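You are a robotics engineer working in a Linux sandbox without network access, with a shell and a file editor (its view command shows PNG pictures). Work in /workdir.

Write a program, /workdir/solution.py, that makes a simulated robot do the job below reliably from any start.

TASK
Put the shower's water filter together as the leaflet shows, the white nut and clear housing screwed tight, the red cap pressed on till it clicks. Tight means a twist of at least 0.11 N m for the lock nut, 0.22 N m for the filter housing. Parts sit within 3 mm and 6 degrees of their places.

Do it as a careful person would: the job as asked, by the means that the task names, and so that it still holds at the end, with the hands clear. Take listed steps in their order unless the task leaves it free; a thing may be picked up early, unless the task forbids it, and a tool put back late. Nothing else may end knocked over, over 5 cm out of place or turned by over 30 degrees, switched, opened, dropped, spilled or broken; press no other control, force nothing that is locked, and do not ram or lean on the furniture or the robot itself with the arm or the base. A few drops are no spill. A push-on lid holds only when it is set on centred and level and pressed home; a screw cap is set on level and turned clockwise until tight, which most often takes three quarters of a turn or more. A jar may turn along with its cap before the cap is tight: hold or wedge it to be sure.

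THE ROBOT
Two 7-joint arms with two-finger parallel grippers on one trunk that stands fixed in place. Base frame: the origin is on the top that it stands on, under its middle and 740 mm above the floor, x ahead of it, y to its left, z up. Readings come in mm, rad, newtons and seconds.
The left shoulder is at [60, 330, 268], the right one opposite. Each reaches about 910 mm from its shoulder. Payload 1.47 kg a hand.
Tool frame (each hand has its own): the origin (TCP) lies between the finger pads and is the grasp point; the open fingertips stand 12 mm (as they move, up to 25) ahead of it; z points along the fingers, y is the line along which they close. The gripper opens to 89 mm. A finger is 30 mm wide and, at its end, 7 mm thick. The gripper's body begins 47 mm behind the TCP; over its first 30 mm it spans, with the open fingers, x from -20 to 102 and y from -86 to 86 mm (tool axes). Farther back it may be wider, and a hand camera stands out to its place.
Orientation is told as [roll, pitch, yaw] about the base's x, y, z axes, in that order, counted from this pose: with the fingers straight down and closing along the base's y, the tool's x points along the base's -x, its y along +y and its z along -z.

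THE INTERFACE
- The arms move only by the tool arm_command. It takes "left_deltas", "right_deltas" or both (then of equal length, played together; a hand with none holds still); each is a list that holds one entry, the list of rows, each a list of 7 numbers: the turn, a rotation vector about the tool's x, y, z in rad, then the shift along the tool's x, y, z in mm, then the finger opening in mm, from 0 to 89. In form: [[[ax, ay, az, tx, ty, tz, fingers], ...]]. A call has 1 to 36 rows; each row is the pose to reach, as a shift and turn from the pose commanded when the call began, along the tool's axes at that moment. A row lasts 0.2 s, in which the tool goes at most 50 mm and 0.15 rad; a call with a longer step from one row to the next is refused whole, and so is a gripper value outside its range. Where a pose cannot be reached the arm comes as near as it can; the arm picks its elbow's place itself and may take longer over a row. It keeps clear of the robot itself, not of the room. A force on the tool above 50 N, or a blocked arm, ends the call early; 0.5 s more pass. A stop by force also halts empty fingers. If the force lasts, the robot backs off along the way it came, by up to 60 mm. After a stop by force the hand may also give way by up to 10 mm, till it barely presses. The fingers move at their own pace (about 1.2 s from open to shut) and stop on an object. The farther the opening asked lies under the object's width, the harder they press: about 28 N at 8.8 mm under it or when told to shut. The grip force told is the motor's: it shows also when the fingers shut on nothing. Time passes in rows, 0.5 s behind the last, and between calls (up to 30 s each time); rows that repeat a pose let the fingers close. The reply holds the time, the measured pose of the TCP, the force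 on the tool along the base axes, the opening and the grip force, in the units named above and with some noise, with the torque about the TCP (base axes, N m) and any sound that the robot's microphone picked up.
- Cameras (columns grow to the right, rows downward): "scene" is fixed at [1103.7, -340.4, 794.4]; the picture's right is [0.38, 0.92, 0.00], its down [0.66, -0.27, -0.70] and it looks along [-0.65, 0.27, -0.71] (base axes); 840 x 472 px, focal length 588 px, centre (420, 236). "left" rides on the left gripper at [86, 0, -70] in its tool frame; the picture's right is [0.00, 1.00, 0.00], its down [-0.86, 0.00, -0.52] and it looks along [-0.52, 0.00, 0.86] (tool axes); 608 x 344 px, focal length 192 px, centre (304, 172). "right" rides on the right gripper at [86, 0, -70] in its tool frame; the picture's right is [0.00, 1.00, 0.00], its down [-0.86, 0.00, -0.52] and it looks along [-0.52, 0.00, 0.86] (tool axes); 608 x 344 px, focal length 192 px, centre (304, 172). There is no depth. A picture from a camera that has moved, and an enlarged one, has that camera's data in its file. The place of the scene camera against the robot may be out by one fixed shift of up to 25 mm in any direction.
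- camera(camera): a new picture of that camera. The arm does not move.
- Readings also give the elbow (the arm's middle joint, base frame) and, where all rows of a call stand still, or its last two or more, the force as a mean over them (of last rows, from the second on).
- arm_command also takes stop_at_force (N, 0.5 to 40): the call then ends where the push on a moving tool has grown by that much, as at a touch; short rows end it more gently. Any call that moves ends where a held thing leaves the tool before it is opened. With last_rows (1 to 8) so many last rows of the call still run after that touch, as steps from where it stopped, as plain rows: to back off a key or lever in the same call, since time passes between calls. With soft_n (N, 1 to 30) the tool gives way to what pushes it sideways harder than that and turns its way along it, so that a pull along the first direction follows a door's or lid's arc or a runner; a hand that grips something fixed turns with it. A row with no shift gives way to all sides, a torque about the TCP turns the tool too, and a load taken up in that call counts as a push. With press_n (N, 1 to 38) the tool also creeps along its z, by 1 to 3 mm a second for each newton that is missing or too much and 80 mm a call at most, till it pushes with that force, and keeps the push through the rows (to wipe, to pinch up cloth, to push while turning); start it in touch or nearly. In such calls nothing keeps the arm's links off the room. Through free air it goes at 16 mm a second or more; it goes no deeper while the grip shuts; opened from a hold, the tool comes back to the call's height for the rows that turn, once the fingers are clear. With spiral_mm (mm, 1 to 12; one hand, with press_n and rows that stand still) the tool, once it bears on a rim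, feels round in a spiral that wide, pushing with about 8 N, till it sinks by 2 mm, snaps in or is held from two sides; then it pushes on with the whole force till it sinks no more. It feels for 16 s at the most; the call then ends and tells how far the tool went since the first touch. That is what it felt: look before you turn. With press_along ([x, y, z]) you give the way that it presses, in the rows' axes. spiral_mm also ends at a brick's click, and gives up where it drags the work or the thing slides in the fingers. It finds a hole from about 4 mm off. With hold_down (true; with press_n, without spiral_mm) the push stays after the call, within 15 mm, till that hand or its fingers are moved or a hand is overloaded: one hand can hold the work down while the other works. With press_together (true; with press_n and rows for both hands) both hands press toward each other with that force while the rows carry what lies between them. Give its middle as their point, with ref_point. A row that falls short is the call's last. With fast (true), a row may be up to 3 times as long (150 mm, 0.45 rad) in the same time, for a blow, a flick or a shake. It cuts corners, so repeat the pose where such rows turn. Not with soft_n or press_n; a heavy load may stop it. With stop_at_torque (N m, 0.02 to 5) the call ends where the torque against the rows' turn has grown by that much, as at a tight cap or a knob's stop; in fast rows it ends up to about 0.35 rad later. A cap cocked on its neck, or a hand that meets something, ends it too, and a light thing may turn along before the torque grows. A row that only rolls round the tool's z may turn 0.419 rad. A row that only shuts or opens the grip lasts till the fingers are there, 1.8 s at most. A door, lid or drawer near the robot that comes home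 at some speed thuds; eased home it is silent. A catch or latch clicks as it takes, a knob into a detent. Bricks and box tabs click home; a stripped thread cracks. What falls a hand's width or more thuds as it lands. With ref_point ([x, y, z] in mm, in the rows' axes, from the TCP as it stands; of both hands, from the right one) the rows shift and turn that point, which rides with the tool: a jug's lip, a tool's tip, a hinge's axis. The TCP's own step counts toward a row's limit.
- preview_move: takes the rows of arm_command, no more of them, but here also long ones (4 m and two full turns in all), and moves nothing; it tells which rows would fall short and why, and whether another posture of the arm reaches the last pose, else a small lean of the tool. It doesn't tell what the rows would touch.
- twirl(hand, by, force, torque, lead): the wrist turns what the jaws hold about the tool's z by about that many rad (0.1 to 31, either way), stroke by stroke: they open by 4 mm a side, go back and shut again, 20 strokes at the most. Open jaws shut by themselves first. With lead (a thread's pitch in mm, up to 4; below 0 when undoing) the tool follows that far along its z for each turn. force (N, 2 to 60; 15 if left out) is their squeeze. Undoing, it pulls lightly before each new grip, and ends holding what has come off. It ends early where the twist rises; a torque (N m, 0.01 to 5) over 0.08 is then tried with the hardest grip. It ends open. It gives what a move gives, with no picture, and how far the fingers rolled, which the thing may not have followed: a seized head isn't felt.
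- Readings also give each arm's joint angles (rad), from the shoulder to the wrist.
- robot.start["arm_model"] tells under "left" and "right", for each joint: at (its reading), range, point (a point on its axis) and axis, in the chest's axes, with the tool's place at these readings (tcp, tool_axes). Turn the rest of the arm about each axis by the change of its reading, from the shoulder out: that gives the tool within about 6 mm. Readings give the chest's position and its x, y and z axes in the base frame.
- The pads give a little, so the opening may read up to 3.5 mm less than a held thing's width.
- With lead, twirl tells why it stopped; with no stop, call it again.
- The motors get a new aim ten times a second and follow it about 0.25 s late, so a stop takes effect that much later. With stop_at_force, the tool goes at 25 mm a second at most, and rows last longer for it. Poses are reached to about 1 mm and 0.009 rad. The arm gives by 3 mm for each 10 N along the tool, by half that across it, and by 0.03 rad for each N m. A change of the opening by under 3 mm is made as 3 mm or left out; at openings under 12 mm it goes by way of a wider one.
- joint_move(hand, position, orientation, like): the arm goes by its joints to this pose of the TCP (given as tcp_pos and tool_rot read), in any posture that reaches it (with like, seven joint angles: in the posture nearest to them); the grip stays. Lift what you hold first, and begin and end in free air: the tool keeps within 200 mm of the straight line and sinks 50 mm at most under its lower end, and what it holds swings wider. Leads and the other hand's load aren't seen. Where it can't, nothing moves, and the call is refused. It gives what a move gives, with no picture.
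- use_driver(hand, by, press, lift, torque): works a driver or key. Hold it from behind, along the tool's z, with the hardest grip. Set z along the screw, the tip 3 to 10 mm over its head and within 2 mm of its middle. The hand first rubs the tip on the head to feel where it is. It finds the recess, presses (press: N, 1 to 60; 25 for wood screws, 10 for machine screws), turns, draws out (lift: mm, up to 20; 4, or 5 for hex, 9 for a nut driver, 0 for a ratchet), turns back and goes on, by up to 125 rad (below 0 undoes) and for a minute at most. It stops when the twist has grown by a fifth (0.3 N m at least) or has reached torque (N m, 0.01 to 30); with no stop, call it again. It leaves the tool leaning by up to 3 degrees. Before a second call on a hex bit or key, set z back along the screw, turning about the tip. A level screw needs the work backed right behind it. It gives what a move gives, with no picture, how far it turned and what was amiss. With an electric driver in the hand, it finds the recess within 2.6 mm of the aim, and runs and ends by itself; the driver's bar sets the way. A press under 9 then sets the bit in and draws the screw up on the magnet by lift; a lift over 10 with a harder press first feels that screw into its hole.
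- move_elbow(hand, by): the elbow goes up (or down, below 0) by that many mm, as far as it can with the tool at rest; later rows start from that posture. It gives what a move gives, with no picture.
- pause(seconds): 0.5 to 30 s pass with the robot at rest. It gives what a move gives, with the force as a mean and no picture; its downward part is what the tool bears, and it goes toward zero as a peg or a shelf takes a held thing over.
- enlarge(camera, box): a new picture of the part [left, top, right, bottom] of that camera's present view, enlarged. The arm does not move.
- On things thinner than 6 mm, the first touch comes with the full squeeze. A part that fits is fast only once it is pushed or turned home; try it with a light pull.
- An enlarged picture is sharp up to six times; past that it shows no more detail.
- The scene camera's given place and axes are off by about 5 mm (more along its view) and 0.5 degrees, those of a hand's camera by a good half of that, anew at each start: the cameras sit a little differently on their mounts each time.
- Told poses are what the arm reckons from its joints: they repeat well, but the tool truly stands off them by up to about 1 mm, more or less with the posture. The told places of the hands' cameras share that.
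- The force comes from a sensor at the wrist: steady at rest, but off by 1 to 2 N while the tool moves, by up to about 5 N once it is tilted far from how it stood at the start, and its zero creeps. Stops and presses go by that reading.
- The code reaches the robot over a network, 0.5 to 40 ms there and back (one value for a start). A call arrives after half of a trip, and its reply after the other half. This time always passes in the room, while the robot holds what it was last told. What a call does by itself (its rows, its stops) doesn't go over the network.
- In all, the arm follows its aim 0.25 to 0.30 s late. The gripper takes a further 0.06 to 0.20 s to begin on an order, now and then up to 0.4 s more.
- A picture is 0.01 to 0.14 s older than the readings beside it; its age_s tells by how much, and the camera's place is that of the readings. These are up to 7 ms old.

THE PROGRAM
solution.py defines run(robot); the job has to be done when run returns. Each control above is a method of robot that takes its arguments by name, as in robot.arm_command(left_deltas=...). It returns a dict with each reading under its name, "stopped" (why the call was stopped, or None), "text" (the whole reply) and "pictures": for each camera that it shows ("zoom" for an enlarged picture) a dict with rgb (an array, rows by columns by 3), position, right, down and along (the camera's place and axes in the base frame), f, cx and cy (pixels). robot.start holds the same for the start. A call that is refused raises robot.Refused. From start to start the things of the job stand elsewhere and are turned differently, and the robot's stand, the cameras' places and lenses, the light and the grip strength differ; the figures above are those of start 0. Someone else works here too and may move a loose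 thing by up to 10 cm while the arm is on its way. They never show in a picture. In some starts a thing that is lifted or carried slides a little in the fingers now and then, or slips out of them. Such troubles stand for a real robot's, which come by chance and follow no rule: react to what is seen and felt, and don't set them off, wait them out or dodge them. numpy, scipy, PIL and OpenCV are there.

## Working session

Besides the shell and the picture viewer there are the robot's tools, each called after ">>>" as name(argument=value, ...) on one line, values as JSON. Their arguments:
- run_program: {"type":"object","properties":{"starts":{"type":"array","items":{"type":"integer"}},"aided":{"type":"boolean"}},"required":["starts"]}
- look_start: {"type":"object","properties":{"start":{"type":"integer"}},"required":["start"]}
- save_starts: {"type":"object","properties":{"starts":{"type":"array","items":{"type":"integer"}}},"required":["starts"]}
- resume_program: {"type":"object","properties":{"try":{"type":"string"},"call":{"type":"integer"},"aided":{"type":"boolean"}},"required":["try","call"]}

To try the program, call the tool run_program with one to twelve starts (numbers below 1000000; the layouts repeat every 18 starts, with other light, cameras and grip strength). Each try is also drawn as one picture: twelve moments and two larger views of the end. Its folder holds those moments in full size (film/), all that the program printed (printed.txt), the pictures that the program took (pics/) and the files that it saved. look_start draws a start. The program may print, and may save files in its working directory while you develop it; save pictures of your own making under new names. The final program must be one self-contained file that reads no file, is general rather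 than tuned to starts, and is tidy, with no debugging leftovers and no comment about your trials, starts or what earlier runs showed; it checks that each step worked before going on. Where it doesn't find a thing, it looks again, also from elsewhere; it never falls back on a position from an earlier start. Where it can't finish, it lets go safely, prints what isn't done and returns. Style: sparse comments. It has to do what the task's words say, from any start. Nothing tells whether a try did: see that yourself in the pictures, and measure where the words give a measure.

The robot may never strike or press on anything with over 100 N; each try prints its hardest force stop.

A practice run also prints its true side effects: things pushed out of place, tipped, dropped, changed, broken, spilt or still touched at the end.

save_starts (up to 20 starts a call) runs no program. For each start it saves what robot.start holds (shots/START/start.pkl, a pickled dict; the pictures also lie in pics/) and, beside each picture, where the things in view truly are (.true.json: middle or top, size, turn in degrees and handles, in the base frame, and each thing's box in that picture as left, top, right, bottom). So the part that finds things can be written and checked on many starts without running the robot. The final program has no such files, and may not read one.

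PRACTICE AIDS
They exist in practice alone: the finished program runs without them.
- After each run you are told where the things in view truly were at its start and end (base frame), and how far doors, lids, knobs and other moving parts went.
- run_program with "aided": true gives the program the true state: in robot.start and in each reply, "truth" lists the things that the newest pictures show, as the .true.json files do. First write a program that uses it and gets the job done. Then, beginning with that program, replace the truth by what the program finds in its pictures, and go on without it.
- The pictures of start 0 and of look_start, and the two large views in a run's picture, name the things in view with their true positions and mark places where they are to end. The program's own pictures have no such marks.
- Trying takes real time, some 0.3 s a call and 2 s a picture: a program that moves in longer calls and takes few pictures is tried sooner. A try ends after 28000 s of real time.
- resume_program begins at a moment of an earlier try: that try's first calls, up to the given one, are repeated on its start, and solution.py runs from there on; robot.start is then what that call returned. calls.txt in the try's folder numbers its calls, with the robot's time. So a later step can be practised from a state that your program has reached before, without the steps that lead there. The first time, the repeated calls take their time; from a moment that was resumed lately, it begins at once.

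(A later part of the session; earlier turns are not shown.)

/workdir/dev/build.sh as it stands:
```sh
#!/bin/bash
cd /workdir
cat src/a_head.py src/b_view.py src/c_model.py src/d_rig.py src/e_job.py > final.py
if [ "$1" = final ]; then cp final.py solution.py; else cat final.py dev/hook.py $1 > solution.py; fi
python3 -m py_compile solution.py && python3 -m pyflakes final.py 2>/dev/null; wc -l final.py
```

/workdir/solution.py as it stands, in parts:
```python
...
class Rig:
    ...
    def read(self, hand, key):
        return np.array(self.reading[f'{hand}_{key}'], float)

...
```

>>> run_program(starts=[6,3,8,2], aided=true)

```text
start 6: the program ran to its end; ended at 149 s after 77 calls; force stops 0; side effects: none; picture: runs/053_start6/film.png
truly, at the start (base frame, mm): water filter base middle [485.0, -145.0, 69.0], turned 95.0 degrees; sealing ring middle [651.0, -209.0, 14.0], turned 90.0 degrees; steel strainer middle [326.0, -138.0, 9.0], turned 91.0 degrees; gold cartridge middle [197.0, -210.0, 14.0], turned 81.0 degrees; orange cartridge middle [251.0, -139.0, 14.0], turned 91.0 degrees; black cartridge middle [327.0, -218.0, 14.0], turned 91.0 degrees; sediment pad middle [176.0, -140.0, 9.0], turned 91.0 degrees; lock nut middle [627.0, -127.0, 12.0], turned 90.0 degrees; filter housing middle [763.0, -153.0, 73.0], turned 90.0 degrees; dust cap middle [690.0, -128.0, 12.0], turned 90.0 degrees; filter layer tray middle [251.0, -179.0, 7.0], turned 1.0 degrees; filter leaflet middle [708.0, 145.0, 133.0], turned -6.0 degrees; small red t-shirt middle [296.0, 146.0, 11.0], its own corners (two of the hem, then the upper outer ends) [[269.0, 255.0, 12.0], [343.0, 255.0, 8.0], [362.0, 176.0, 9.0], [231.0, 174.0, 11.0]], the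 middle of its top edge [291.0, 258.0, 8.0], 27% lying open; filter housing tray middle [701.0, -173.0, 7.0], turned 0.0 degrees
truly, at the end (base frame, mm): water filter base middle [485.0, -145.0, 69.0], turned 95.0 degrees; sealing ring middle [651.0, -209.0, 14.0], turned 90.0 degrees; steel strainer middle [328.0, -50.0, 5.0], turned 110.0 degrees; gold cartridge middle [197.0, -210.0, 14.0], turned 81.0 degrees; orange cartridge middle [251.0, -139.0, 14.0], turned 91.0 degrees; black cartridge middle [327.0, -218.0, 14.0], turned 91.0 degrees; sediment pad middle [176.0, -140.0, 9.0], turned 91.0 degrees; lock nut middle [627.0, -127.0, 12.0], turned 90.0 degrees; filter housing middle [763.0, -153.0, 73.0], turned 90.0 degrees; dust cap middle [690.0, -128.0, 12.0], turned 90.0 degrees; filter layer tray middle [251.0, -179.0, 7.0], turned 1.0 degrees; small red t-shirt middle [296.0, 146.0, 11.0], its own corners (two of the hem, then the upper outer ends) [[269.0, 255.0, 12.0], [343.0, 255.0, 8.0], [362.0, 176.0, 9.0], [231.0, 174.0, 11.0]], the middle of its top edge [291.0, 258.0, 8.0], 27% lying open
steel strainer [318.0, -144.0, 24.0] 90
steel strainer the steel strainer lay on its side
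picked
t 149.0 real 231 cpu 22

start 3: the program ran to its end; ended at 154 s after 74 calls; force stops 0; side effects: none; picture: runs/053_start3/film.png
truly, at the start (base frame, mm): water filter base middle [460.0, -146.0, 69.0], turned 72.0 degrees; sealing ring middle [660.0, -216.0, 14.0], turned 90.0 degrees; steel strainer middle [325.0, -140.0, 9.0], turned 90.0 degrees; gold cartridge middle [199.0, -300.0, 10.0], turned -11.0 degrees; orange cartridge middle [250.0, -140.0, 14.0], turned 90.0 degrees; black cartridge middle [325.0, -220.0, 14.0], turned 90.0 degrees; sediment pad middle [118.0, -75.0, 5.0], turned 72.0 degrees; lock nut middle [635.0, -135.0, 12.0], turned 90.0 degrees; filter housing middle [772.0, -160.0, 73.0], turned 90.0 degrees; dust cap middle [698.0, -135.0, 12.0], turned 90.0 degrees; small red t-shirt middle [296.0, 146.0, 11.0], its own corners (two of the hem, then the upper outer ends) [[269.0, 255.0, 12.0], [343.0, 255.0, 8.0], [362.0, 176.0, 9.0], [231.0, 174.0, 11.0]], the middle of its top edge [291.0, 258.0, 8.0], 27% lying open; filter leaflet middle [650.0, 124.0, 133.0], turned 12.0 degrees; filter layer tray middle [250.0, -180.0, 7.0], turned 0.0 degrees
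truly, at the end (base frame, mm): water filter base middle [460.0, -146.0, 69.0], turned 72.0 degrees; sealing ring middle [660.0, -216.0, 14.0], turned 90.0 degrees; steel strainer middle [335.0, -60.0, 5.0], turned -158.0 degrees; gold cartridge middle [199.0, -300.0, 10.0], turned -11.0 degrees; orange cartridge middle [250.0, -140.0, 14.0], turned 90.0 degrees; black cartridge middle [325.0, -220.0, 14.0], turned 90.0 degrees; sediment pad middle [118.0, -75.0, 5.0], turned 72.0 degrees; lock nut middle [635.0, -135.0, 12.0], turned 90.0 degrees; filter housing middle [772.0, -160.0, 73.0], turned 90.0 degrees; dust cap middle [698.0, -135.0, 12.0], turned 90.0 degrees; filter layer tray middle [250.0, -180.0, 7.0], turned 0.0 degrees; small red t-shirt middle [296.0, 146.0, 11.0], its own corners (two of the hem, then the upper outer ends) [[269.0, 255.0, 12.0], [343.0, 255.0, 8.0], [362.0, 176.0, 9.0], [231.0, 174.0, 11.0]], the middle of its top edge [291.0, 258.0, 8.0], 27% lying open
steel strainer [322.0, -148.0, 24.0] 90
steel strainer the steel strainer lay on its side
picked
t 154.3 real 226 cpu 22

start 8: the program ran to its end; ended at 157 s after 77 calls; force stops 0; side effects: none; picture: runs/053_start8/film.png
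truly, at the start (base frame, mm): water filter base middle [484.0, -112.0, 69.0], turned 25.0 degrees; sealing ring middle [660.0, -216.0, 14.0], turned 90.0 degrees; steel strainer middle [325.0, -140.0, 9.0], turned 90.0 degrees; gold cartridge middle [149.0, -69.0, 10.0], turned -164.0 degrees; orange cartridge middle [250.0, -140.0, 14.0], turned 90.0 degrees; black cartridge middle [325.0, -220.0, 14.0], turned 90.0 degrees; sediment pad middle [242.0, -206.0, 9.0], turned -104.0 degrees; lock nut middle [635.0, -135.0, 12.0], turned 90.0 degrees; filter housing middle [772.0, -160.0, 73.0], turned 90.0 degrees; dust cap middle [698.0, -135.0, 12.0], turned 90.0 degrees; filter leaflet middle [703.0, 127.0, 133.0], turned 16.0 degrees; small red t-shirt middle [296.0, 146.0, 11.0], its own corners (two of the hem, then the upper outer ends) [[269.0, 255.0, 12.0], [343.0, 255.0, 8.0], [362.0, 176.0, 9.0], [231.0, 174.0, 11.0]], the middle of its top edge [291.0, 258.0, 8.0], 27% lying open; filter layer tray middle [250.0, -180.0, 7.0], turned 0.0 degrees; filter housing tray middle [710.0, -180.0, 7.0], turned 0.0 degrees
truly, at the end (base frame, mm): water filter base middle [484.0, -112.0, 69.0], turned 25.0 degrees; sealing ring middle [660.0, -216.0, 14.0], turned 90.0 degrees; steel strainer middle [334.0, -52.0, 5.0], turned -44.0 degrees; gold cartridge middle [149.0, -69.0, 10.0], turned -164.0 degrees; orange cartridge middle [250.0, -140.0, 14.0], turned 90.0 degrees; black cartridge middle [325.0, -220.0, 14.0], turned 90.0 degrees; sediment pad middle [242.0, -206.0, 9.0], turned -104.0 degrees; lock nut middle [635.0, -135.0, 12.0], turned 90.0 degrees; filter housing middle [772.0, -160.0, 73.0], turned 90.0 degrees; dust cap middle [698.0, -135.0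, 12.0], turned 90.0 degrees; filter layer tray middle [250.0, -180.0, 7.0], turned 0.0 degrees; small red t-shirt middle [296.0, 146.0, 11.0], its own corners (two of the hem, then the upper outer ends) [[269.0, 255.0, 12.0], [343.0, 255.0, 8.0], [362.0, 176.0, 9.0], [231.0, 174.0, 11.0]], the middle of its top edge [291.0, 258.0, 8.0], 27% lying open
steel strainer [316.0, -142.0, 24.0] 90
steel strainer the steel strainer lay on its side
picked
t 156.6 real 229 cpu 21

start 2: the program ran to its end; ended at 162 s after 81 calls; force stops 0; side effects: none; picture: runs/053_start2/film.png
truly, at the start (base frame, mm): water filter base middle [460.0, -3.0, 69.0], turned -50.0 degrees; sealing ring middle [551.0, 208.0, 14.0], turned 176.0 degrees; steel strainer middle [490.0, -125.0, 9.0], turned 180.0 degrees; gold cartridge middle [570.0, -216.0, 14.0], turned -9.0 degrees; orange cartridge middle [490.0, -200.0, 14.0], turned 180.0 degrees; black cartridge middle [570.0, -125.0, 14.0], turned 180.0 degrees; sediment pad middle [636.0, -292.0, 5.0], turned 132.0 degrees; lock nut middle [469.0, 189.0, 12.0], turned 176.0 degrees; filter housing middle [503.0, 324.0, 73.0], turned 176.0 degrees; dust cap middle [473.0, 252.0, 12.0], turned 176.0 degrees; filter leaflet middle [246.0, 164.0, 133.0], turned 92.0 degrees; filter housing tray middle [519.0, 260.0, 7.0], turned 86.0 degrees; filter layer tray middle [530.0, -200.0, 7.0], turned 90.0 degrees; small red t-shirt middle [204.0, -154.0, 11.0], its own corners (two of the hem, then the upper outer ends) [[95.0, -181.0, 12.0], [95.0, -107.0, 8.0], [174.0, -88.0, 9.0], [176.0, -219.0, 11.0]], the middle of its top edge [92.0, -159.0, 8.0], 27% lying open
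truly, at the end (base frame, mm): water filter base middle [460.0, -3.0, 69.0], turned -50.0 degrees; sealing ring middle [551.0, 208.0, 14.0], turned 176.0 degrees; steel strainer middle [406.0, -170.0, 5.0], turned 93.0 degrees; gold cartridge middle [570.0, -216.0, 14.0], turned -9.0 degrees; orange cartridge middle [490.0, -200.0, 14.0], turned 180.0 degrees; black cartridge middle [570.0, -125.0, 14.0], turned 180.0 degrees; sediment pad middle [636.0, -292.0, 5.0], turned 132.0 degrees; lock nut middle [469.0, 189.0, 12.0], turned 176.0 degrees; filter housing middle [503.0, 324.0, 73.0], turned 176.0 degrees; dust cap middle [473.0, 252.0, 12.0], turned 176.0 degrees; filter layer tray middle [530.0, -200.0, 7.0], turned 90.0 degrees; small red t-shirt middle [204.0, -154.0, 11.0], its own corners (two of the hem, then the upper outer ends) [[95.0, -181.0, 12.0], [95.0, -107.0, 8.0], [174.0, -88.0, 9.0], [176.0, -219.0, 11.0]], the middle of its top edge [92.0, -159.0, 8.0], 27% lying open
steel strainer [493.0, -137.0, 24.0] 90
steel strainer the steel strainer lay on its side
picked
t 161.7 real 259 cpu 22
```

```bash
cd /workdir; dev/build.sh final; awk 'length>120' solution.py; python3 - <<'E'
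import ast,re
s=open('/workdir/solution.py').read(); t=ast.parse(s)
names=[n.name for n in ast.walk(t) if isinstance(n,(ast.FunctionDef,ast.ClassDef))]
for n in t.body:
    if isinstance(n,ast.Assign):
        for x in n.targets: names+=[y.id for y in ast.walk(x) if isinstance(y,ast.Name)]
for n in t.body:
    if isinstance(n,(ast.Import,ast.ImportFrom)): names+=[(a.asname or a.name) for a in n.names]
print('unused:',[n for n in names if len(re.findall(r'\b'+re.escape(n)+r'\b',s))<2])
print([l.strip() for l in s.splitlines() if re.search(r'open\(|truth|pickle|trial|debug|TODO|\bstarts?\b',l)])
E
grep -n "#" solution.py | cut -c1-150
```

```text
1474 final.py
unused: []
['radius, start, _ = cylinders[0]', 'back = Shape([], (0, 0.7 * min(-start, 30), z + radius - min(0.4 * radius, -0.8 * start)), colour, 0)', 'def __init__(self, start, hand):', "model = start['arm_model'][hand]", "origin, chest = np.array(start['chest position']), np.array(start['chest axes'])", 'self.robot, self.reading = robot, robot.start', 'self.arms = {hand: Kinematics(robot.start, hand) for hand in HANDS}', "self.first = {camera: View(picture) for camera, picture in robot.start['pictures'].items()}", '"""From the start poses: both hands go up, then out to their sides."""', '"""Travels to the start of the way for the first stance that allows it."""']
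20:# circles: (radius, height over the foot). band: (inner radius, outer radius, height) of a
21:# patch whose colour is (lightness, red - green, blue - green), in logs against the table.
22:# least: the lowest score that counts as seen.
24:# A part on its side. cylinders: (radius, from, to) along its axis. tint: a blur and a weight
25:# for each tone, where its edges show in colour more than in lightness.
27:# Heights of the foot: mouth where it meets what it goes onto, rest where it is let go, seat
28:# when finished. depth: the fingers' ends over the foot. edges: circles for close measuring.
29:# sure: the lowest score at which it counts as being on the filter.
31:# Twists: seated ends the light turning, aim is tried for under the push, tight must be reached.
34:# yaw: for a part on its side, the direction of its top.
74:# At this lean the tube passes the palm, and the hand's camera looks straight down.
76:# The farthest lean the other way that keeps that camera off the table.
80:# Where a searching hand looks: distance and inward bearing from its shoulder, and its own turn from there.
84:# The leaflet is a tent: half its width, its front and back foot, and its ridge.
87:# Its drawings: across, share of the way up, colour.
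421:        # One arm is the other's mirror image, so its rolling joints count the other way.
807:        # The part that was last lowered onto the filter and may or may not be on it.
1145:        # The low side is drawn against the thread and lifted over it; pressed onto the top, the ring levels.
1180:        # A layer is flat enough to settle on its face after half of the turn.
1348:            # Fingers that have slid down onto the pad no longer twist the nut alone.
```

>>> run_program(starts=[131,132,133,134,135,136,137,138,139,140,141,142])

```text
start 131: the program ran to its end; ended at 526 s after 344 calls; force stops 0; side effects: none; picture: runs/054_start131/film.png
truly, at the start (base frame, mm): water filter base middle [440.0, -154.0, 69.0], turned -131.0 degrees; sealing ring middle [652.0, -204.0, 14.0], turned 93.0 degrees; steel strainer middle [325.0, -140.0, 9.0], turned 90.0 degrees; gold cartridge middle [165.0, -72.0, 10.0], turned 114.0 degrees; orange cartridge middle [250.0, -140.0, 14.0], turned 90.0 degrees; black cartridge middle [325.0, -220.0, 14.0], turned 90.0 degrees; sediment pad middle [175.0, -193.0, 9.0], turned -56.0 degrees; lock nut middle [624.0, -124.0, 12.0], turned 93.0 degrees; filter housing middle [762.0, -143.0, 73.0], turned 93.0 degrees; dust cap middle [687.0, -121.0, 12.0], turned 93.0 degrees; filter leaflet middle [671.0, 128.0, 133.0], turned -16.0 degrees; small red t-shirt middle [296.0, 146.0, 11.0], its own corners (two of the hem, then the upper outer ends) [[269.0, 255.0, 12.0], [343.0, 255.0, 8.0], [362.0, 176.0, 9.0], [231.0, 174.0, 11.0]], the middle of its top edge [291.0, 258.0, 8.0], 27% lying open; filter layer tray middle [250.0, -180.0, 7.0], turned 0.0 degrees; filter housing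 tray middle [701.0, -166.0, 7.0], turned 3.0 degrees
truly, at the end (base frame, mm): water filter base middle [444.0, -155.0, 69.0], turned 22.0 degrees; sealing ring middle [444.0, -154.0, 27.0], turned -106.0 degrees; steel strainer middle [444.0, -154.0, 47.0], turned -108.0 degrees; gold cartridge middle [444.0, -154.0, 62.0], turned -35.0 degrees; orange cartridge middle [444.0, -155.0, 82.0], turned -54.0 degrees; black cartridge middle [444.0, -155.0, 102.0], turned -108.0 degrees; sediment pad middle [444.0, -155.0, 117.0], turned 92.0 degrees; lock nut middle [444.0, -155.0, 130.0], turned -128.0 degrees; filter housing middle [444.0, -155.0, 99.0], turned 174.0 degrees; dust cap middle [444.0, -155.0, 163.0], turned 95.0 degrees
The lock nut took a twist of 0.21 N m.
The filter housing took a twist of 0.32 N m.
The filter is put together.

start 132: the program ran to its end; ended at 504 s after 323 calls; force stops 0; side effects: none; picture: runs/054_start132/film.png
truly, at the start (base frame, mm): water filter base middle [485.0, -145.0, 69.0], turned 95.0 degrees; sealing ring middle [651.0, -209.0, 14.0], turned 90.0 degrees; steel strainer middle [326.0, -138.0, 9.0], turned 91.0 degrees; gold cartridge middle [197.0, -210.0, 14.0], turned 81.0 degrees; orange cartridge middle [251.0, -139.0, 14.0], turned 91.0 degrees; black cartridge middle [327.0, -218.0, 14.0], turned 91.0 degrees; sediment pad middle [176.0, -140.0, 9.0], turned 91.0 degrees; lock nut middle [627.0, -127.0, 12.0], turned 90.0 degrees; filter housing middle [763.0, -153.0, 73.0], turned 90.0 degrees; dust cap middle [690.0, -128.0, 12.0], turned 90.0 degrees; filter leaflet middle [708.0, 145.0, 133.0], turned -6.0 degrees; small red t-shirt middle [296.0, 146.0,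 11.0], its own corners (two of the hem, then the upper outer ends) [[269.0, 255.0, 12.0], [343.0, 255.0, 8.0], [362.0, 176.0, 9.0], [231.0, 174.0, 11.0]], the middle of its top edge [291.0, 258.0, 8.0], 27% lying open; filter housing tray middle [701.0, -173.0, 7.0], turned 0.0 degrees; filter layer tray middle [251.0, -179.0, 7.0], turned 1.0 degrees
truly, at the end (base frame, mm): water filter base middle [486.0, -145.0, 69.0], turned -122.0 degrees; sealing ring middle [486.0, -145.0, 27.0], turned -126.0 degrees; steel strainer middle [486.0, -145.0, 47.0], turned -133.0 degrees; gold cartridge middle [486.0, -145.0, 62.0], turned -156.0 degrees; orange cartridge middle [485.0, -145.0, 82.0], turned -140.0 degrees; black cartridge middle [486.0, -145.0, 102.0], turned -132.0 degrees; sediment pad middle [486.0, -145.0, 117.0], turned -148.0 degrees; lock nut middle [486.0, -145.0, 130.0], turned -142.0 degrees; filter housing middle [486.0, -145.0, 99.0], turned 150.0 degrees; dust cap middle [486.0, -145.0, 163.0], turned 87.0 degrees
The lock nut took a twist of 0.23 N m.
The filter housing took a twist of 0.33 N m.
The filter is put together.

start 133: the program ran to its end; ended at 523 s after 343 calls; force stops 0; side effects: none; picture: runs/054_start133/film.png
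truly, at the start (base frame, mm): water filter base middle [465.0, -114.0, 69.0], turned -41.0 degrees; sealing ring middle [650.0, -213.0, 14.0], turned 87.0 degrees; steel strainer middle [327.0, -166.0, 9.0], turned 89.0 degrees; gold cartridge middle [239.0, -264.0, 14.0], turned -119.0 degrees; orange cartridge middle [252.0, -165.0, 14.0], turned 89.0 degrees; black cartridge middle [326.0, -246.0, 14.0], turned 89.0 degrees; sediment pad middle [161.0, -183.0, 9.0], turned 123.0 degrees; lock nut middle [629.0, -131.0, 12.0], turned 87.0 degrees; filter housing middle [765.0, -161.0, 73.0], turned 87.0 degrees; dust cap middle [692.0, -133.0, 12.0], turned 87.0 degrees; filter leaflet middle [626.0, 80.0, 133.0], turned 1.0 degrees; small red t-shirt middle [296.0, 146.0, 11.0], its own corners (two of the hem, then the upper outer ends) [[269.0, 255.0, 12.0], [343.0, 255.0, 8.0], [362.0, 176.0, 9.0], [231.0, 174.0, 11.0]], the middle of its top edge [291.0, 258.0, 8.0], 27% lying open; filter layer tray middle [252.0, -205.0, 7.0], turned -1.0 degrees
truly, at the end (base frame, mm): water filter base middle [469.0, -115.0, 69.0], turned 90.0 degrees; sealing ring middle [469.0, -115.0, 27.0], turned -126.0 degrees; steel strainer middle [469.0, -115.0, 47.0], turned -145.0 degrees; gold cartridge middle [469.0, -116.0, 62.0], turned 140.0 degrees; orange cartridge middle [469.0, -114.0, 82.0], turned -139.0 degrees; black cartridge middle [470.0, -115.0, 102.0], turned -145.0 degrees; sediment pad middle [469.0, -114.0, 117.0], turned -121.0 degrees; lock nut middle [469.0, -115.0, 130.0], turned -166.0 degrees; filter housing middle [469.0, -115.0, 99.0], turned 154.0 degrees; dust cap middle [469.0, -115.0, 163.0], turned 75.0 degrees
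The lock nut took a twist of 0.22 N m.
The filter housing took a twist of 0.36 N m.
The filter is put together.

start 134: the program ran to its end; ended at 508 s after 338 calls; force stops 0; side effects: none; picture: runs/054_start134/film.png
truly, at the start (base frame, mm): water filter base middle [484.0, -112.0, 69.0], turned 25.0 degrees; sealing ring middle [660.0, -216.0, 14.0], turned 90.0 degrees; steel strainer middle [325.0, -140.0, 9.0], turned 90.0 degrees; gold cartridge middle [149.0, -69.0, 10.0], turned -164.0 degrees; orange cartridge middle [250.0, -140.0, 14.0], turned 90.0 degrees; black cartridge middle [325.0, -220.0, 14.0], turned 90.0 degrees; sediment pad middle [242.0, -206.0, 9.0], turned -104.0 degrees; lock nut middle [635.0, -135.0, 12.0], turned 90.0 degrees; filter housing middle [772.0, -160.0, 73.0], turned 90.0 degrees; dust cap middle [698.0, -135.0, 12.0], turned 90.0 degrees; small red t-shirt middle [296.0, 146.0, 11.0], its own corners (two of the hem, then the upper outer ends) [[269.0, 255.0, 12.0], [343.0, 255.0, 8.0], [362.0, 176.0, 9.0], [231.0, 174.0, 11.0]], the middle of its top edge [291.0, 258.0, 8.0], 27% lying open; filter leaflet middle [703.0, 127.0, 133.0], turned 16.0 degrees; filter layer tray middle [250.0, -180.0, 7.0], turned 0.0 degrees; filter housing tray middle [710.0, -180.0, 7.0], turned 0.0 degrees
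truly, at the end (base frame, mm): water filter base middle [490.0, -113.0, 69.0], turned 129.0 degrees; sealing ring middle [491.0, -113.0, 27.0], turned -152.0 degrees; steel strainer middle [491.0, -113.0, 47.0], turned -171.0 degrees; gold cartridge middle [491.0, -113.0, 62.0], turned -73.0 degrees; orange cartridge middle [491.0, -113.0, 82.0], turned -171.0 degrees; black cartridge middle [491.0, -113.0, 102.0], turned -171.0 degrees; sediment pad middle [490.0, -113.0, 117.0], turned -15.0 degrees; lock nut middle [490.0, -113.0, 130.0], turned 170.0 degrees; filter housing middle [490.0, -113.0, 99.0], turned 125.0 degrees; dust cap middle [490.0, -113.0, 163.0], turned 78.0 degrees
The lock nut took a twist of 0.22 N m.
The filter housing took a twist of 0.40 N m.
The filter is put together.

start 135: the program ran to its end; ended at 520 s after 346 calls; force stops 0; side effects: none; picture: runs/054_start135/film.png
truly, at the start (base frame, mm): water filter base middle [489.0, -164.0, 69.0], turned -176.0 degrees; sealing ring middle [652.0, -206.0, 14.0], turned 89.0 degrees; steel strainer middle [330.0, -160.0, 9.0], turned 86.0 degrees; gold cartridge middle [195.0, -236.0, 14.0], turned -7.0 degrees; orange cartridge middle [255.0, -154.0, 14.0], turned 86.0 degrees; black cartridge middle [324.0, -239.0, 14.0], turned 86.0 degrees; sediment pad middle [180.0, -149.0, 9.0], turned 86.0 degrees; lock nut middle [628.0, -125.0, 12.0], turned 89.0 degrees; filter housing middle [765.0, -152.0, 73.0], turned 89.0 degrees; dust cap middle [691.0, -126.0, 12.0], turned 89.0 degrees; filter leaflet middle [710.0, 125.0, 133.0], turned -5.0 degrees; small red t-shirt middle [296.0, 146.0, 11.0], its own corners (two of the hem, then the upper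 outer ends) [[269.0, 255.0, 12.0], [343.0, 255.0, 8.0], [362.0, 176.0, 9.0], [231.0, 174.0, 11.0]], the middle of its top edge [291.0, 258.0, 8.0], 27% lying open; filter layer tray middle [252.0, -194.0, 7.0], turned -4.0 degrees; filter housing tray middle [703.0, -171.0, 7.0], turned -1.0 degrees
truly, at the end (base frame, mm): water filter base middle [497.0, -161.0, 69.0], turned -61.0 degrees; sealing ring middle [497.0, -161.0, 27.0], turned -162.0 degrees; steel strainer middle [497.0, -161.0, 47.0], turned -163.0 degrees; gold cartridge middle [497.0, -161.0, 62.0], turned 99.0 degrees; orange cartridge middle [497.0, -161.0, 82.0], turned -164.0 degrees; black cartridge middle [497.0, -161.0, 102.0], turned -164.0 degrees; sediment pad middle [497.0, -161.0, 117.0], turned 180.0 degrees; lock nut middle [497.0, -161.0, 130.0], turned -166.0 degrees; filter housing middle [497.0, -161.0, 99.0], turned 126.0 degrees; dust cap middle [497.0, -161.0, 163.0], turned 87.0 degrees
The lock nut took a twist of 0.18 N m.
The filter housing took a twist of 0.34 N m.
The filter is put together.

start 136: the program ran to its end; ended at 197 s after 116 calls; force stops 0; side effects: filter mesh on the floor; picture: runs/054_start136/film.png
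truly, at the start (base frame, mm): water filter base middle [490.0, -181.0, 69.0], turned -45.0 degrees; sealing ring middle [656.0, -214.0, 14.0], turned 89.0 degrees; steel strainer middle [336.0, -175.0, 9.0], turned 77.0 degrees; gold cartridge middle [204.0, -247.0, 14.0], turned -15.0 degrees; orange cartridge middle [263.0, -157.0, 14.0], turned 77.0 degrees; black cartridge middle [318.0, -253.0, 14.0], turned 77.0 degrees; sediment pad middle [115.0, -105.0, 5.0], turned -86.0 degrees; lock nut middle [632.0, -133.0, 12.0], turned 89.0 degrees; filter housing middle [768.0, -159.0, 73.0], turned 89.0 degrees; dust cap middle [695.0, -133.0, 12.0], turned 89.0 degrees; filter leaflet middle [632.0, 80.0, 133.0], turned 3.0 degrees; small red t-shirt middle [296.0, 146.0, 11.0], its own corners (two of the hem, then the upper outer ends) [[269.0, 255.0, 12.0], [343.0, 255.0, 8.0], [362.0, 176.0, 9.0], [231.0, 174.0, 11.0]], the middle of its top edge [291.0, 258.0, 8.0], 27% lying open; filter layer tray middle [254.0, -196.0, 7.0], turned -13.0 degrees
truly, at the end (base frame, mm): water filter base middle [488.0, -178.0, 69.0], turned -46.0 degrees; sealing ring middle [488.0, -178.0, 27.0], turned 80.0 degrees; steel strainer middle [531.0, -401.0, -735.0], turned 107.0 degrees; gold cartridge middle [204.0, -247.0, 14.0], turned -15.0 degrees; orange cartridge middle [263.0, -157.0, 14.0], turned 77.0 degrees; black cartridge middle [318.0, -253.0, 14.0], turned 77.0 degrees; sediment pad middle [115.0, -105.0, 5.0], turned -86.0 degrees; lock nut middle [632.0, -133.0, 12.0], turned 89.0 degrees; filter housing middle [768.0, -159.0, 73.0], turned 89.0 degrees; dust cap middle [695.0, -133.0, 12.0], turned 89.0 degrees
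Trying again: the steel strainer slipped out of the fingers.
Stopped: the steel strainer is nowhere to be seen. Not done: steel strainer, gold cartridge, orange cartridge, black cartridge, sediment pad, lock nut, filter housing, dust cap

start 137: the program ran to its end; ended at 589 s after 386 calls; force stops 0; side effects: none; picture: runs/054_start137/film.png
truly, at the start (base frame, mm): water filter base middle [486.0, -119.0, 69.0], turned -137.0 degrees; sealing ring middle [656.0, -186.0, 14.0], turned 84.0 degrees; steel strainer middle [325.0, -140.0, 9.0], turned 90.0 degrees; gold cartridge middle [238.0, -240.0, 14.0], turned -120.0 degrees; orange cartridge middle [250.0, -140.0, 14.0], turned 90.0 degrees; black cartridge middle [325.0, -220.0, 14.0], turned 90.0 degrees; sediment pad middle [175.0, -140.0, 9.0], turned 90.0 degrees; lock nut middle [640.0, -103.0, 12.0], turned 84.0 degrees; filter housing middle [773.0, -143.0, 73.0], turned 84.0 degrees; dust cap middle [702.0, -110.0, 12.0], turned 84.0 degrees; small red t-shirt middle [296.0, 146.0, 11.0], its own corners (two of the hem, then the upper outer ends) [[269.0, 255.0, 12.0], [343.0, 255.0, 8.0], [362.0, 176.0, 9.0], [231.0, 174.0, 11.0]], the middle of its top edge [291.0, 258.0, 8.0], 27% lying open; filter layer tray middle [250.0, -180.0, 7.0], turned 0.0 degrees; filter housing tray middle [710.0, -156.0, 7.0], turned -6.0 degrees; filter leaflet middle [734.0, 140.0, 133.0], turned 13.0 degrees
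truly, at the end (base frame, mm): water filter base middle [484.0, -119.0, 69.0], turned 5.0 degrees; sealing ring middle [484.0, -120.0, 27.0], turned -122.0 degrees; steel strainer middle [484.0, -119.0, 47.0], turned -134.0 degrees; gold cartridge middle [483.0, -118.0, 62.0], turned 0.0 degrees; orange cartridge middle [484.0, -119.0, 82.0], turned 108.0 degrees; black cartridge middle [484.0, -118.0, 102.0], turned -131.0 degrees; sediment pad middle [483.0, -119.0, 117.0], turned -147.0 degrees; lock nut middle [484.0, -119.0, 130.0], turned -146.0 degrees; filter housing middle [484.0, -119.0, 99.0], turned -111.0 degrees; dust cap middle [484.0, -119.0, 163.0], turned 62.0 degrees
Trying again: the gold cartridge is no longer under the hand.
Trying again: the orange cartridge slipped out of the fingers.
Trying again: the orange cartridge lay on its side.
The lock nut took a twist of 0.19 N m.
The filter housing took a twist of 0.37 N m.
The filter is put together.

start 138: the program ran to its end; ended at 588 s after 382 calls; force stops 0; side effects: none; picture: runs/054_start138/film.png
truly, at the start (base frame, mm): water filter base middle [519.0, 157.0, 69.0], turned -169.0 degrees; sealing ring middle [566.0, 310.0, 14.0], turned 180.0 degrees; steel strainer middle [490.0, -25.0, 9.0], turned -180.0 degrees; gold cartridge middle [586.0, -103.0, 14.0], turned -55.0 degrees; orange cartridge middle [490.0, -100.0, 14.0], turned -180.0 degrees; black cartridge middle [570.0, -25.0, 14.0], turned -180.0 degrees; sediment pad middle [422.0, -209.0, 5.0], turned 8.0 degrees; lock nut middle [485.0, 285.0, 12.0], turned 180.0 degrees; filter housing middle [510.0, 422.0, 73.0], turned 180.0 degrees; dust cap middle [485.0, 348.0, 12.0],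 turned 180.0 degrees; filter leaflet middle [259.0, 278.0, 133.0], turned 80.0 degrees; filter layer tray middle [530.0, -100.0, 7.0], turned 90.0 degrees; small red t-shirt middle [204.0, -54.0, 11.0], its own corners (two of the hem, then the upper outer ends) [[95.0, -81.0, 12.0], [95.0, -7.0, 8.0], [174.0, 12.0, 9.0], [176.0, -119.0, 11.0]], the middle of its top edge [92.0, -59.0, 8.0], 27% lying open; filter housing tray middle [530.0, 360.0, 7.0], turned 90.0 degrees
truly, at the end (base frame, mm): water filter base middle [520.0, 154.0, 69.0], turned -19.0 degrees; sealing ring middle [519.0, 153.0, 27.0], turned -21.0 degrees; steel strainer middle [520.0, 154.0, 47.0], turned -19.0 degrees; gold cartridge middle [520.0, 154.0, 62.0], turned 172.0 degrees; orange cartridge middle [520.0, 155.0, 82.0], turned -18.0 degrees; black cartridge middle [520.0, 155.0, 102.0], turned -26.0 degrees; sediment pad middle [520.0, 155.0, 117.0], turned 168.0 degrees; lock nut middle [520.0, 154.0, 130.0], turned -3.0 degrees; filter housing middle [520.0, 154.0, 99.0], turned -126.0 degrees; dust cap middle [520.0, 154.0, 163.0], turned -176.0 degrees; filter leaflet middle [259.0, 278.0, 133.0], turned 80.0 degrees
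Trying again: the steel strainer slipped out of the fingers.
Trying again: the black cartridge is no longer under the hand.
The lock nut took a twist of 0.28 N m.
The filter housing took a twist of 0.37 N m.
The filter is put together.

start 139: the program ran to its end; ended at 589 s after 394 calls; force stops 0; side effects: none; picture: runs/054_start139/film.png
truly, at the start (base frame, mm): water filter base middle [507.0, -177.0, 69.0], turned -39.0 degrees; sealing ring middle [656.0, -206.0, 14.0], turned 93.0 degrees; steel strainer middle [330.0, -139.0, 9.0], turned 89.0 degrees; gold cartridge middle [210.0, -204.0, 14.0], turned -3.0 degrees; orange cartridge middle [255.0, -138.0, 14.0], turned 89.0 degrees; black cartridge middle [329.0, -219.0, 14.0], turned 89.0 degrees; sediment pad middle [160.0, -115.0, 9.0], turned -104.0 degrees; lock nut middle [627.0, -127.0, 12.0], turned 93.0 degrees; filter housing middle [765.0, -144.0, 73.0], turned 93.0 degrees; dust cap middle [690.0, -123.0, 12.0], turned 93.0 degrees; filter leaflet middle [671.0, 143.0, 133.0], turned -11.0 degrees; filter layer tray middle [254.0, -178.0, 7.0], turned -1.0 degrees; small red t-shirt middle [296.0, 146.0, 11.0], its own corners (two of the hem, then the upper outer ends) [[269.0, 255.0, 12.0], [343.0, 255.0, 8.0], [362.0, 176.0, 9.0], [231.0, 174.0, 11.0]], the middle of its top edge [291.0, 258.0, 8.0], 27% lying open; filter housing tray middle [704.0, -168.0, 7.0], turned 3.0 degrees
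truly, at the end (base frame, mm): water filter base middle [511.0, -179.0, 69.0], turned 107.0 degrees; sealing ring middle [512.0, -179.0, 27.0], turned -137.0 degrees; steel strainer middle [511.0, -179.0, 47.0], turned -134.0 degrees; gold cartridge middle [511.0, -179.0, 62.0], turned 134.0 degrees; orange cartridge middle [511.0, -179.0, 82.0], turned -130.0 degrees; black cartridge middle [511.0, -180.0, 102.0], turned -130.0 degrees; sediment pad middle [511.0, -180.0, 117.0], turned 28.0 degrees; lock nut middle [511.0, -179.0, 130.0], turned -141.0 degrees; filter housing middle [511.0, -179.0, 99.0], turned 145.0 degrees; dust cap middle [511.0, -179.0, 163.0], turned 91.0 degrees
Trying again: the sediment pad lay too near the rim of a tray and was slid clear.
Trying again: the lock nut would not go on.
The lock nut took a twist of 0.18 N m.
The filter housing took a twist of 0.36 N m.
The filter is put together.

start 140: the program ran to its end; ended at 503 s after 338 calls; force stops 0; side effects: none; picture: runs/054_start140/film.png
truly, at the start (base frame, mm): water filter base middle [528.0, -123.0, 69.0], turned -81.0 degrees; sealing ring middle [660.0, -216.0, 14.0], turned 90.0 degrees; steel strainer middle [338.0, -175.0, 9.0], turned 82.0 degrees; gold cartridge middle [216.0, -250.0, 14.0], turned 50.0 degrees; orange cartridge middle [264.0, -165.0, 14.0], turned 82.0 degrees; black cartridge middle [328.0, -255.0, 14.0], turned 82.0 degrees; sediment pad middle [190.0, -155.0, 9.0], turned 82.0 degrees; lock nut middle [635.0, -135.0, 12.0], turned 90.0 degrees; filter housing middle [772.0, -160.0, 73.0], turned 90.0 degrees; dust cap middle [698.0, -135.0, 12.0], turned 90.0 degrees; small red t-shirt middle [296.0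, 146.0, 11.0], its own corners (two of the hem, then the upper outer ends) [[269.0, 255.0, 12.0], [343.0, 255.0, 8.0], [362.0, 176.0, 9.0], [231.0, 174.0, 11.0]], the middle of its top edge [291.0, 258.0, 8.0], 27% lying open; filter layer tray middle [259.0, -205.0, 7.0], turned -8.0 degrees; filter leaflet middle [722.0, 126.0, 133.0], turned 17.0 degrees
truly, at the end (base frame, mm): water filter base middle [529.0, -122.0, 69.0], turned 83.0 degrees; sealing ring middle [529.0, -123.0, 27.0], turned -108.0 degrees; steel strainer middle [530.0, -122.0, 47.0], turned -132.0 degrees; gold cartridge middle [530.0, -122.0, 62.0], turned -9.0 degrees; orange cartridge middle [530.0, -122.0, 82.0], turned -117.0 degrees; black cartridge middle [530.0, -122.0, 102.0], turned -117.0 degrees; sediment pad middle [530.0, -122.0, 117.0], turned -150.0 degrees; lock nut middle [529.0, -122.0, 130.0], turned -116.0 degrees; filter housing middle [529.0, -122.0, 99.0], turned 167.0 degrees; dust cap middle [529.0, -122.0, 163.0], turned 88.0 degrees
The lock nut took a twist of 0.19 N m.
The filter housing took a twist of 0.37 N m.
The filter is put together.

start 141: the program ran to its end; ended at 592 s after 388 calls; force stops 0; side effects: none; picture: runs/054_start141/film.png
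truly, at the start (base frame, mm): water filter base middle [459.0, -164.0, 69.0], turned 95.0 degrees; sealing ring middle [642.0, -188.0, 14.0], turned 88.0 degrees; steel strainer middle [329.0, -124.0, 9.0], turned 95.0 degrees; gold cartridge middle [234.0, -213.0, 14.0], turned 123.0 degrees; orange cartridge middle [255.0, -130.0, 14.0], turned 95.0 degrees; black cartridge middle [336.0, -204.0, 14.0], turned 95.0 degrees; sediment pad middle [173.0, -289.0, 5.0], turned -67.0 degrees; lock nut middle [621.0, -106.0, 12.0], turned 88.0 degrees; filter housing middle [756.0, -137.0, 73.0], turned 88.0 degrees; dust cap middle [684.0, -109.0, 12.0], turned 88.0 degrees; small red t-shirt middle [296.0, 146.0, 11.0], its own corners (two of the hem, then the upper outer ends) [[269.0, 255.0, 12.0], [343.0, 255.0, 8.0], [362.0, 176.0, 9.0], [231.0, 174.0, 11.0]], the middle of its top edge [291.0, 258.0, 8.0], 27% lying open; filter leaflet middle [741.0, 147.0, 133.0], turned -3.0 degrees; filter layer tray middle [258.0, -170.0, 7.0], turned 5.0 degrees; filter housing tray middle [694.0, -154.0, 7.0], turned -2.0 degrees
truly, at the end (base frame, mm): water filter base middle [463.0, -164.0, 69.0], turned -123.0 degrees; sealing ring middle [463.0, -165.0, 27.0], turned -136.0 degrees; steel strainer middle [463.0, -164.0, 47.0], turned -116.0 degrees; gold cartridge middle [463.0, -164.0, 62.0], turned -75.0 degrees; orange cartridge middle [462.0, -163.0, 82.0], turned -134.0 degrees; black cartridge middle [462.0, -163.0, 102.0], turned -123.0 degrees; sediment pad middle [463.0, -164.0, 117.0], turned 129.0 degrees; lock nut middle [463.0, -164.0, 130.0], turned -145.0 degrees; filter housing middle [463.0, -164.0, 99.0], turned 148.0 degrees; dust cap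 middle [463.0, -164.0, 163.0], turned 90.0 degrees
Trying again: the fingers did not close well on the orange cartridge.
Trying again: the sediment pad lay too near the rim of a tray and was slid clear.
The lock nut took a twist of 0.17 N m.
The filter housing took a twist of 0.34 N m.
The filter is put together.

start 142: the program ran to its end; ended at 528 s after 345 calls; force stops 0; side effects: none; picture: runs/054_start142/film.png
truly, at the start (base frame, mm): water filter base middle [475.0, -134.0, 69.0], turned 74.0 degrees; sealing ring middle [653.0, -186.0, 14.0], turned 83.0 degrees; steel strainer middle [325.0, -140.0, 9.0], turned 90.0 degrees; gold cartridge middle [104.0, -157.0, 10.0], turned -123.0 degrees; orange cartridge middle [250.0, -140.0, 14.0], turned 90.0 degrees; black cartridge middle [325.0, -220.0, 14.0], turned 90.0 degrees; sediment pad middle [199.0, -71.0, 5.0], turned 80.0 degrees; lock nut middle [638.0, -103.0, 12.0], turned 83.0 degrees; filter housing middle [771.0, -144.0, 73.0], turned 83.0 degrees; dust cap middle [700.0, -110.0, 12.0], turned 83.0 degrees; filter leaflet middle [649.0, 134.0, 133.0], turned 7.0 degrees; filter layer tray middle [250.0, -180.0, 7.0], turned 0.0 degrees; small red t-shirt middle [296.0, 146.0, 11.0], its own corners (two of the hem, then the upper outer ends) [[269.0, 255.0, 12.0], [343.0, 255.0, 8.0], [362.0, 176.0, 9.0], [231.0, 174.0, 11.0]], the middle of its top edge [291.0, 258.0, 8.0], 27% lying open; filter housing tray middle [707.0, -156.0, 7.0], turned -7.0 degrees
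truly, at the end (base frame, mm): water filter base middle [476.0, -134.0, 69.0], turned -133.0 degrees; sealing ring middle [476.0, -133.0, 27.0], turned -126.0 degrees; steel strainer middle [476.0, -134.0, 47.0], turned -122.0 degrees; gold cartridge middle [476.0, -133.0, 62.0], turned 14.0 degrees; orange cartridge middle [476.0, -133.0, 82.0], turned -116.0 degrees; black cartridge middle [476.0, -133.0, 102.0], turned -121.0 degrees; sediment pad middle [475.0, -133.0, 117.0], turned -137.0 degrees; lock nut middle [476.0, -134.0, 130.0], turned -137.0 degrees; filter housing middle [476.0, -134.0, 99.0], turned 154.0 degrees; dust cap middle [476.0, -134.0, 163.0], turned 81.0 degrees
Trying again: the gold cartridge is no longer under the hand.
The lock nut took a twist of 0.20 N m.
The filter housing took a twist of 0.34 N m.
The filter is put together.
```

```bash
cd /workdir; cp solution.py dev/solution_054.py; sed -n 1,75p runs/054_start136/calls.txt | cut -c1-260; ls runs/054_start136 runs/054_start136/film
```

```text
1 4.6 s arm_command
2 4.6 s camera
3 8.7 s enlarge
4 9.9 s enlarge
5 10.9 s enlarge
6 13.0 s preview_move
7 16.2 s arm_command
8 16.2 s enlarge
9 16.8 s preview_move
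10 16.8 s preview_move
11 23.2 s arm_command
12 26.8 s arm_command
13 26.8 s enlarge
14 28.8 s arm_command
15 28.8 s enlarge
16 31.8 s arm_command
17 31.8 s enlarge
18 34.6 s arm_command
19 34.6 s enlarge
20 37.6 s arm_command
21 37.6 s enlarge
22 39.1 s preview_move
23 42.5 s arm_command
24 42.5 s enlarge
25 43.5 s preview_move
26 46.3 s arm_command
27 52.3 s arm_command
28 52.3 s enlarge
29 53.1 s arm_command
30 54.6 s arm_command
31 55.4 s arm_command
32 56.8 s arm_command
33 56.9 s preview_move
34 59.8 s arm_command
35 59.9 s enlarge
36 60.0 s enlarge
37 61.8 s arm_command
38 62.6 s arm_command
39 63.3 s arm_command
40 67.7 s arm_command
41 69.1 s arm_command
42 69.8 s arm_command
43 71.5 s arm_command
44 71.5 s enlarge
45 72.5 s arm_command
46 74.3 s arm_command
47 74.3 s preview_move
48 75.5 s arm_command
49 75.5 s enlarge
50 76.1 s preview_move
51 78.9 s arm_command
52 78.9 s enlarge
53 79.7 s preview_move
54 80.9 s arm_command
55 87.0 s arm_command
56 87.1 s enlarge
57 87.9 s arm_command
58 89.2 s arm_command
59 90.6 s arm_command
60 90.7 s preview_move
61 93.5 s arm_command
62 94.7 s arm_command
63 95.4 s arm_command
64 97.2 s arm_command
65 97.2 s enlarge
66 100.2 s preview_move
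67 105.2 s arm_command
68 105.2 s camera
69 109.0 s enlarge
70 110.0 s enlarge
71 111.0 s enlarge
72 112.1 s preview_move
73 115.2 s arm_command
74 115.2 s enlarge
75 117.8 s preview_move
runs/054_start136:
calls.txt
film
film.png
pics
printed.txt
solution.py

runs/054_start136/film:
00_0s.png
01_10s.png
02_29s.png
03_42s.png
04_68s.png
05_80s.png
06_100s.png
07_111s.png
08_132s.png
09_154s.png
10_185s.png
11_197s.png
```

View /workdir/runs/054_start136/film.png

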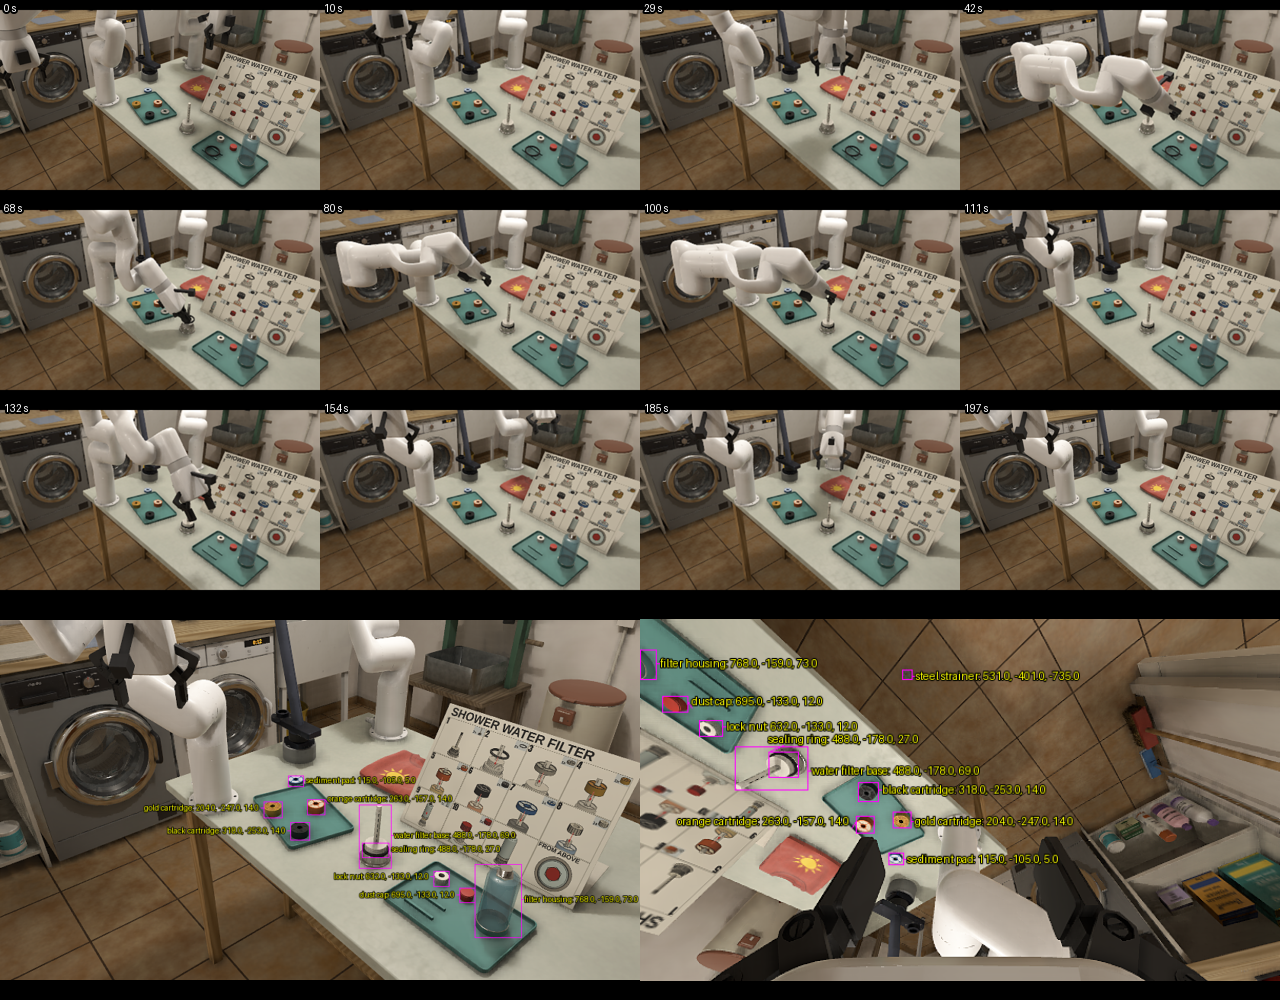

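```bash
cd /workdir; for f in runs/*/log.txt; do grep -B6 -m3 "!! .*slipped out" $f | grep "left the tool" | head -1 | sed "s|^|$(dirname $f | cut -d/ -f2) |" | cut -c1-175; grep -m1 -o "the [a-z ]* slipped out" $f; done 2>/dev/null | paste - - | cut -c1-230 | head -60
```

```text
025_start6   64.9 #59      . arm r 12  [355.600,-151.700,207.900] F [1.500,0.600,1.000] M 0.150 w 10.900 j [0.56, -0.24, -0.4, 2.43, 0.59, 1.26, -2.19] stopped in row 6 (right	the steel strainer slipped out
025_start7  338.8 #261      . arm r 16  [761.800,-161.300,252.700] F [0.900,-0.800,1.300] M 0.090 w 0.000 j [0.43, 0.46, -0.22, 1.66, 0.46, 0.36, -0.48] stopped in row 5 (righ	the filter housing slipped out
025_start9   38.1 #36      . arm r 12  [661.700,-230.400,190.400] F [0.300,-0.200,-0.400] M 0.030 w 0.000 j [0.11, 0.22, 0.07, 2.1, 0.96, 0.26, -1.23] stopped in row 4 (right 	the sealing ring slipped out
026_start11   69.5 #58      . arm r 12  [327.000,-142.800,180.800] F [0.000,-0.300,0.200] M 0.000 w 20.300 j [1.08, -0.43, -0.85, 2.58, 0.42, 1.06, -2.04] stopped in row 5 (ri	the steel strainer slipped out
026_start13  168.9 #160      . arm r 17  [164.600,-116.200,101.300] F [-0.300,0.000,-1.900] M 0.030 w 44.000 j [0.14, -0.16, 0.58, 2.64, 0.53, 1.27, -2.78] stopped in row 3 (r	the sediment pad slipped out
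027_start47  108.3 #82      . arm r 36  [238.500,-236.000,192.700] F [0.000,-0.100,0.400] M 0.000 w 16.100 j [2.28, -1.11, -1.11, 2.48, -0.72, 2.12, -2.8] stopped in row 5 (ri	the gold cartridge slipped out
029_start45   57.0 #34    . arm r 17  [196.400,-231.500,192.900] F [-0.100,0.300,0.400] M 0.020 w 0.000 j [0.33, -0.94, 0.47, 2.79, 0.12, 1.49, -0.85] stopped in row 5 (right 	the gold cartridge slipped out
030_start38  213.4 #166       . arm r 11  [493.800,-197.600,185.000] F [0.100,0.100,-1.000] M 0.000 w 9.900 j [0.7, 0.63, -0.48, 1.39, 0.08, 1.86, 2.82] stopped in row 5 (righ	the orange cartridge slipped out
030_start53   89.7 #65      . arm r 34  [513.000,-74.600,286.400] F [0.000,0.700,0.600] M -0.060 w 0.000 j [1.52, -0.44, -1.03, 2.4, -0.48, 0.34, 0.05] stopped in row 19 (righ	the sealing ring slipped out
030_start55  505.5 #353      . arm r 16  [753.000,-165.100,251.000] F [-0.400,1.600,-2.100] M 0.010 w 0.000 j [-0.1, 0.99, 0.32, 0.68, 0.43, 1.46, -1.55] stopped in row 5 (rig	the filter housing slipped out
031_start14   90.5 #60     . arm r 12  [259.600,-150.000,133.400] F [0.700,-0.300,0.200] M -0.020 w 22.800 j [-1.24, 1.0, 2.1, 2.72, -0.88, 1.36, -0.08] stopped in row 5 (righ	the orange cartridge slipped out
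031_start48   85.4 #53     . arm r 6  [670.600,-100.400,175.100] F [-0.300,-0.100,-1.000] M 0.000 w 9.900 j [1.07, 0.51, -0.78, 1.88, 1.0, 0.45, -0.89] stopped in row 5 (right	the gold cartridge slipped out
043_start45  108.1 #17    . arm r 12  [516.800,-173.500,204.900] F [-0.300,0.200,0.200] M -0.040 w 10.400 j [-1.44, 0.71, 1.65, 2.3, -0.06, 0.67, -1.24] stopped in row 5 (righ	the sealing ring slipped out
the sealing ring slipped out	047_start114   90.7 #60      . arm r 12  [345.700,-148.800,206.800] F [-0.100,0.300,-0.200] M 0.060 w 15.700 j [1.5, -0.83, -1.2, 2.49, -0.07, 1.08, -1.6] stopped in row 6 (ri
the steel strainer slipped out	047_start115   58.9 #33      . arm r 13  [655.600,-238.600,183.800] F [0.700,0.000,-1.600] M 0.070 w 0.000 j [-0.6, 0.28, 0.75, 2.25, 0.06, 0.01, -0.36] stopped in row 4 (righ
the sealing ring slipped out	049_start121  266.5 #194      . arm r 17  [522.600,-223.000,207.600] F [0.000,-0.100,-0.800] M -0.020 w 3.600 j [-0.99, 1.19, 1.57, 1.61, -0.49, 1.65, -1.68] stopped in row 15
the sediment pad slipped out	049_start123  277.0 #206      . arm r 16  [339.500,-193.600,208.300] F [-0.300,0.400,0.300] M 0.100 w 13.200 j [-0.23, -0.05, 0.95, 2.17, -0.31, 1.61, 2.67] stopped in row 10 
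the sediment pad slipped out	049_start124   59.8 #36      . arm r 1  [481.000,-160.700,175.600] F [-0.500,0.400,0.000] M -0.050 w 0.000 j [0.92, -0.25, -0.51, 2.79, 0.28, -0.13, -0.42] stopped in row 1 (r
the sealing ring slipped out	
```

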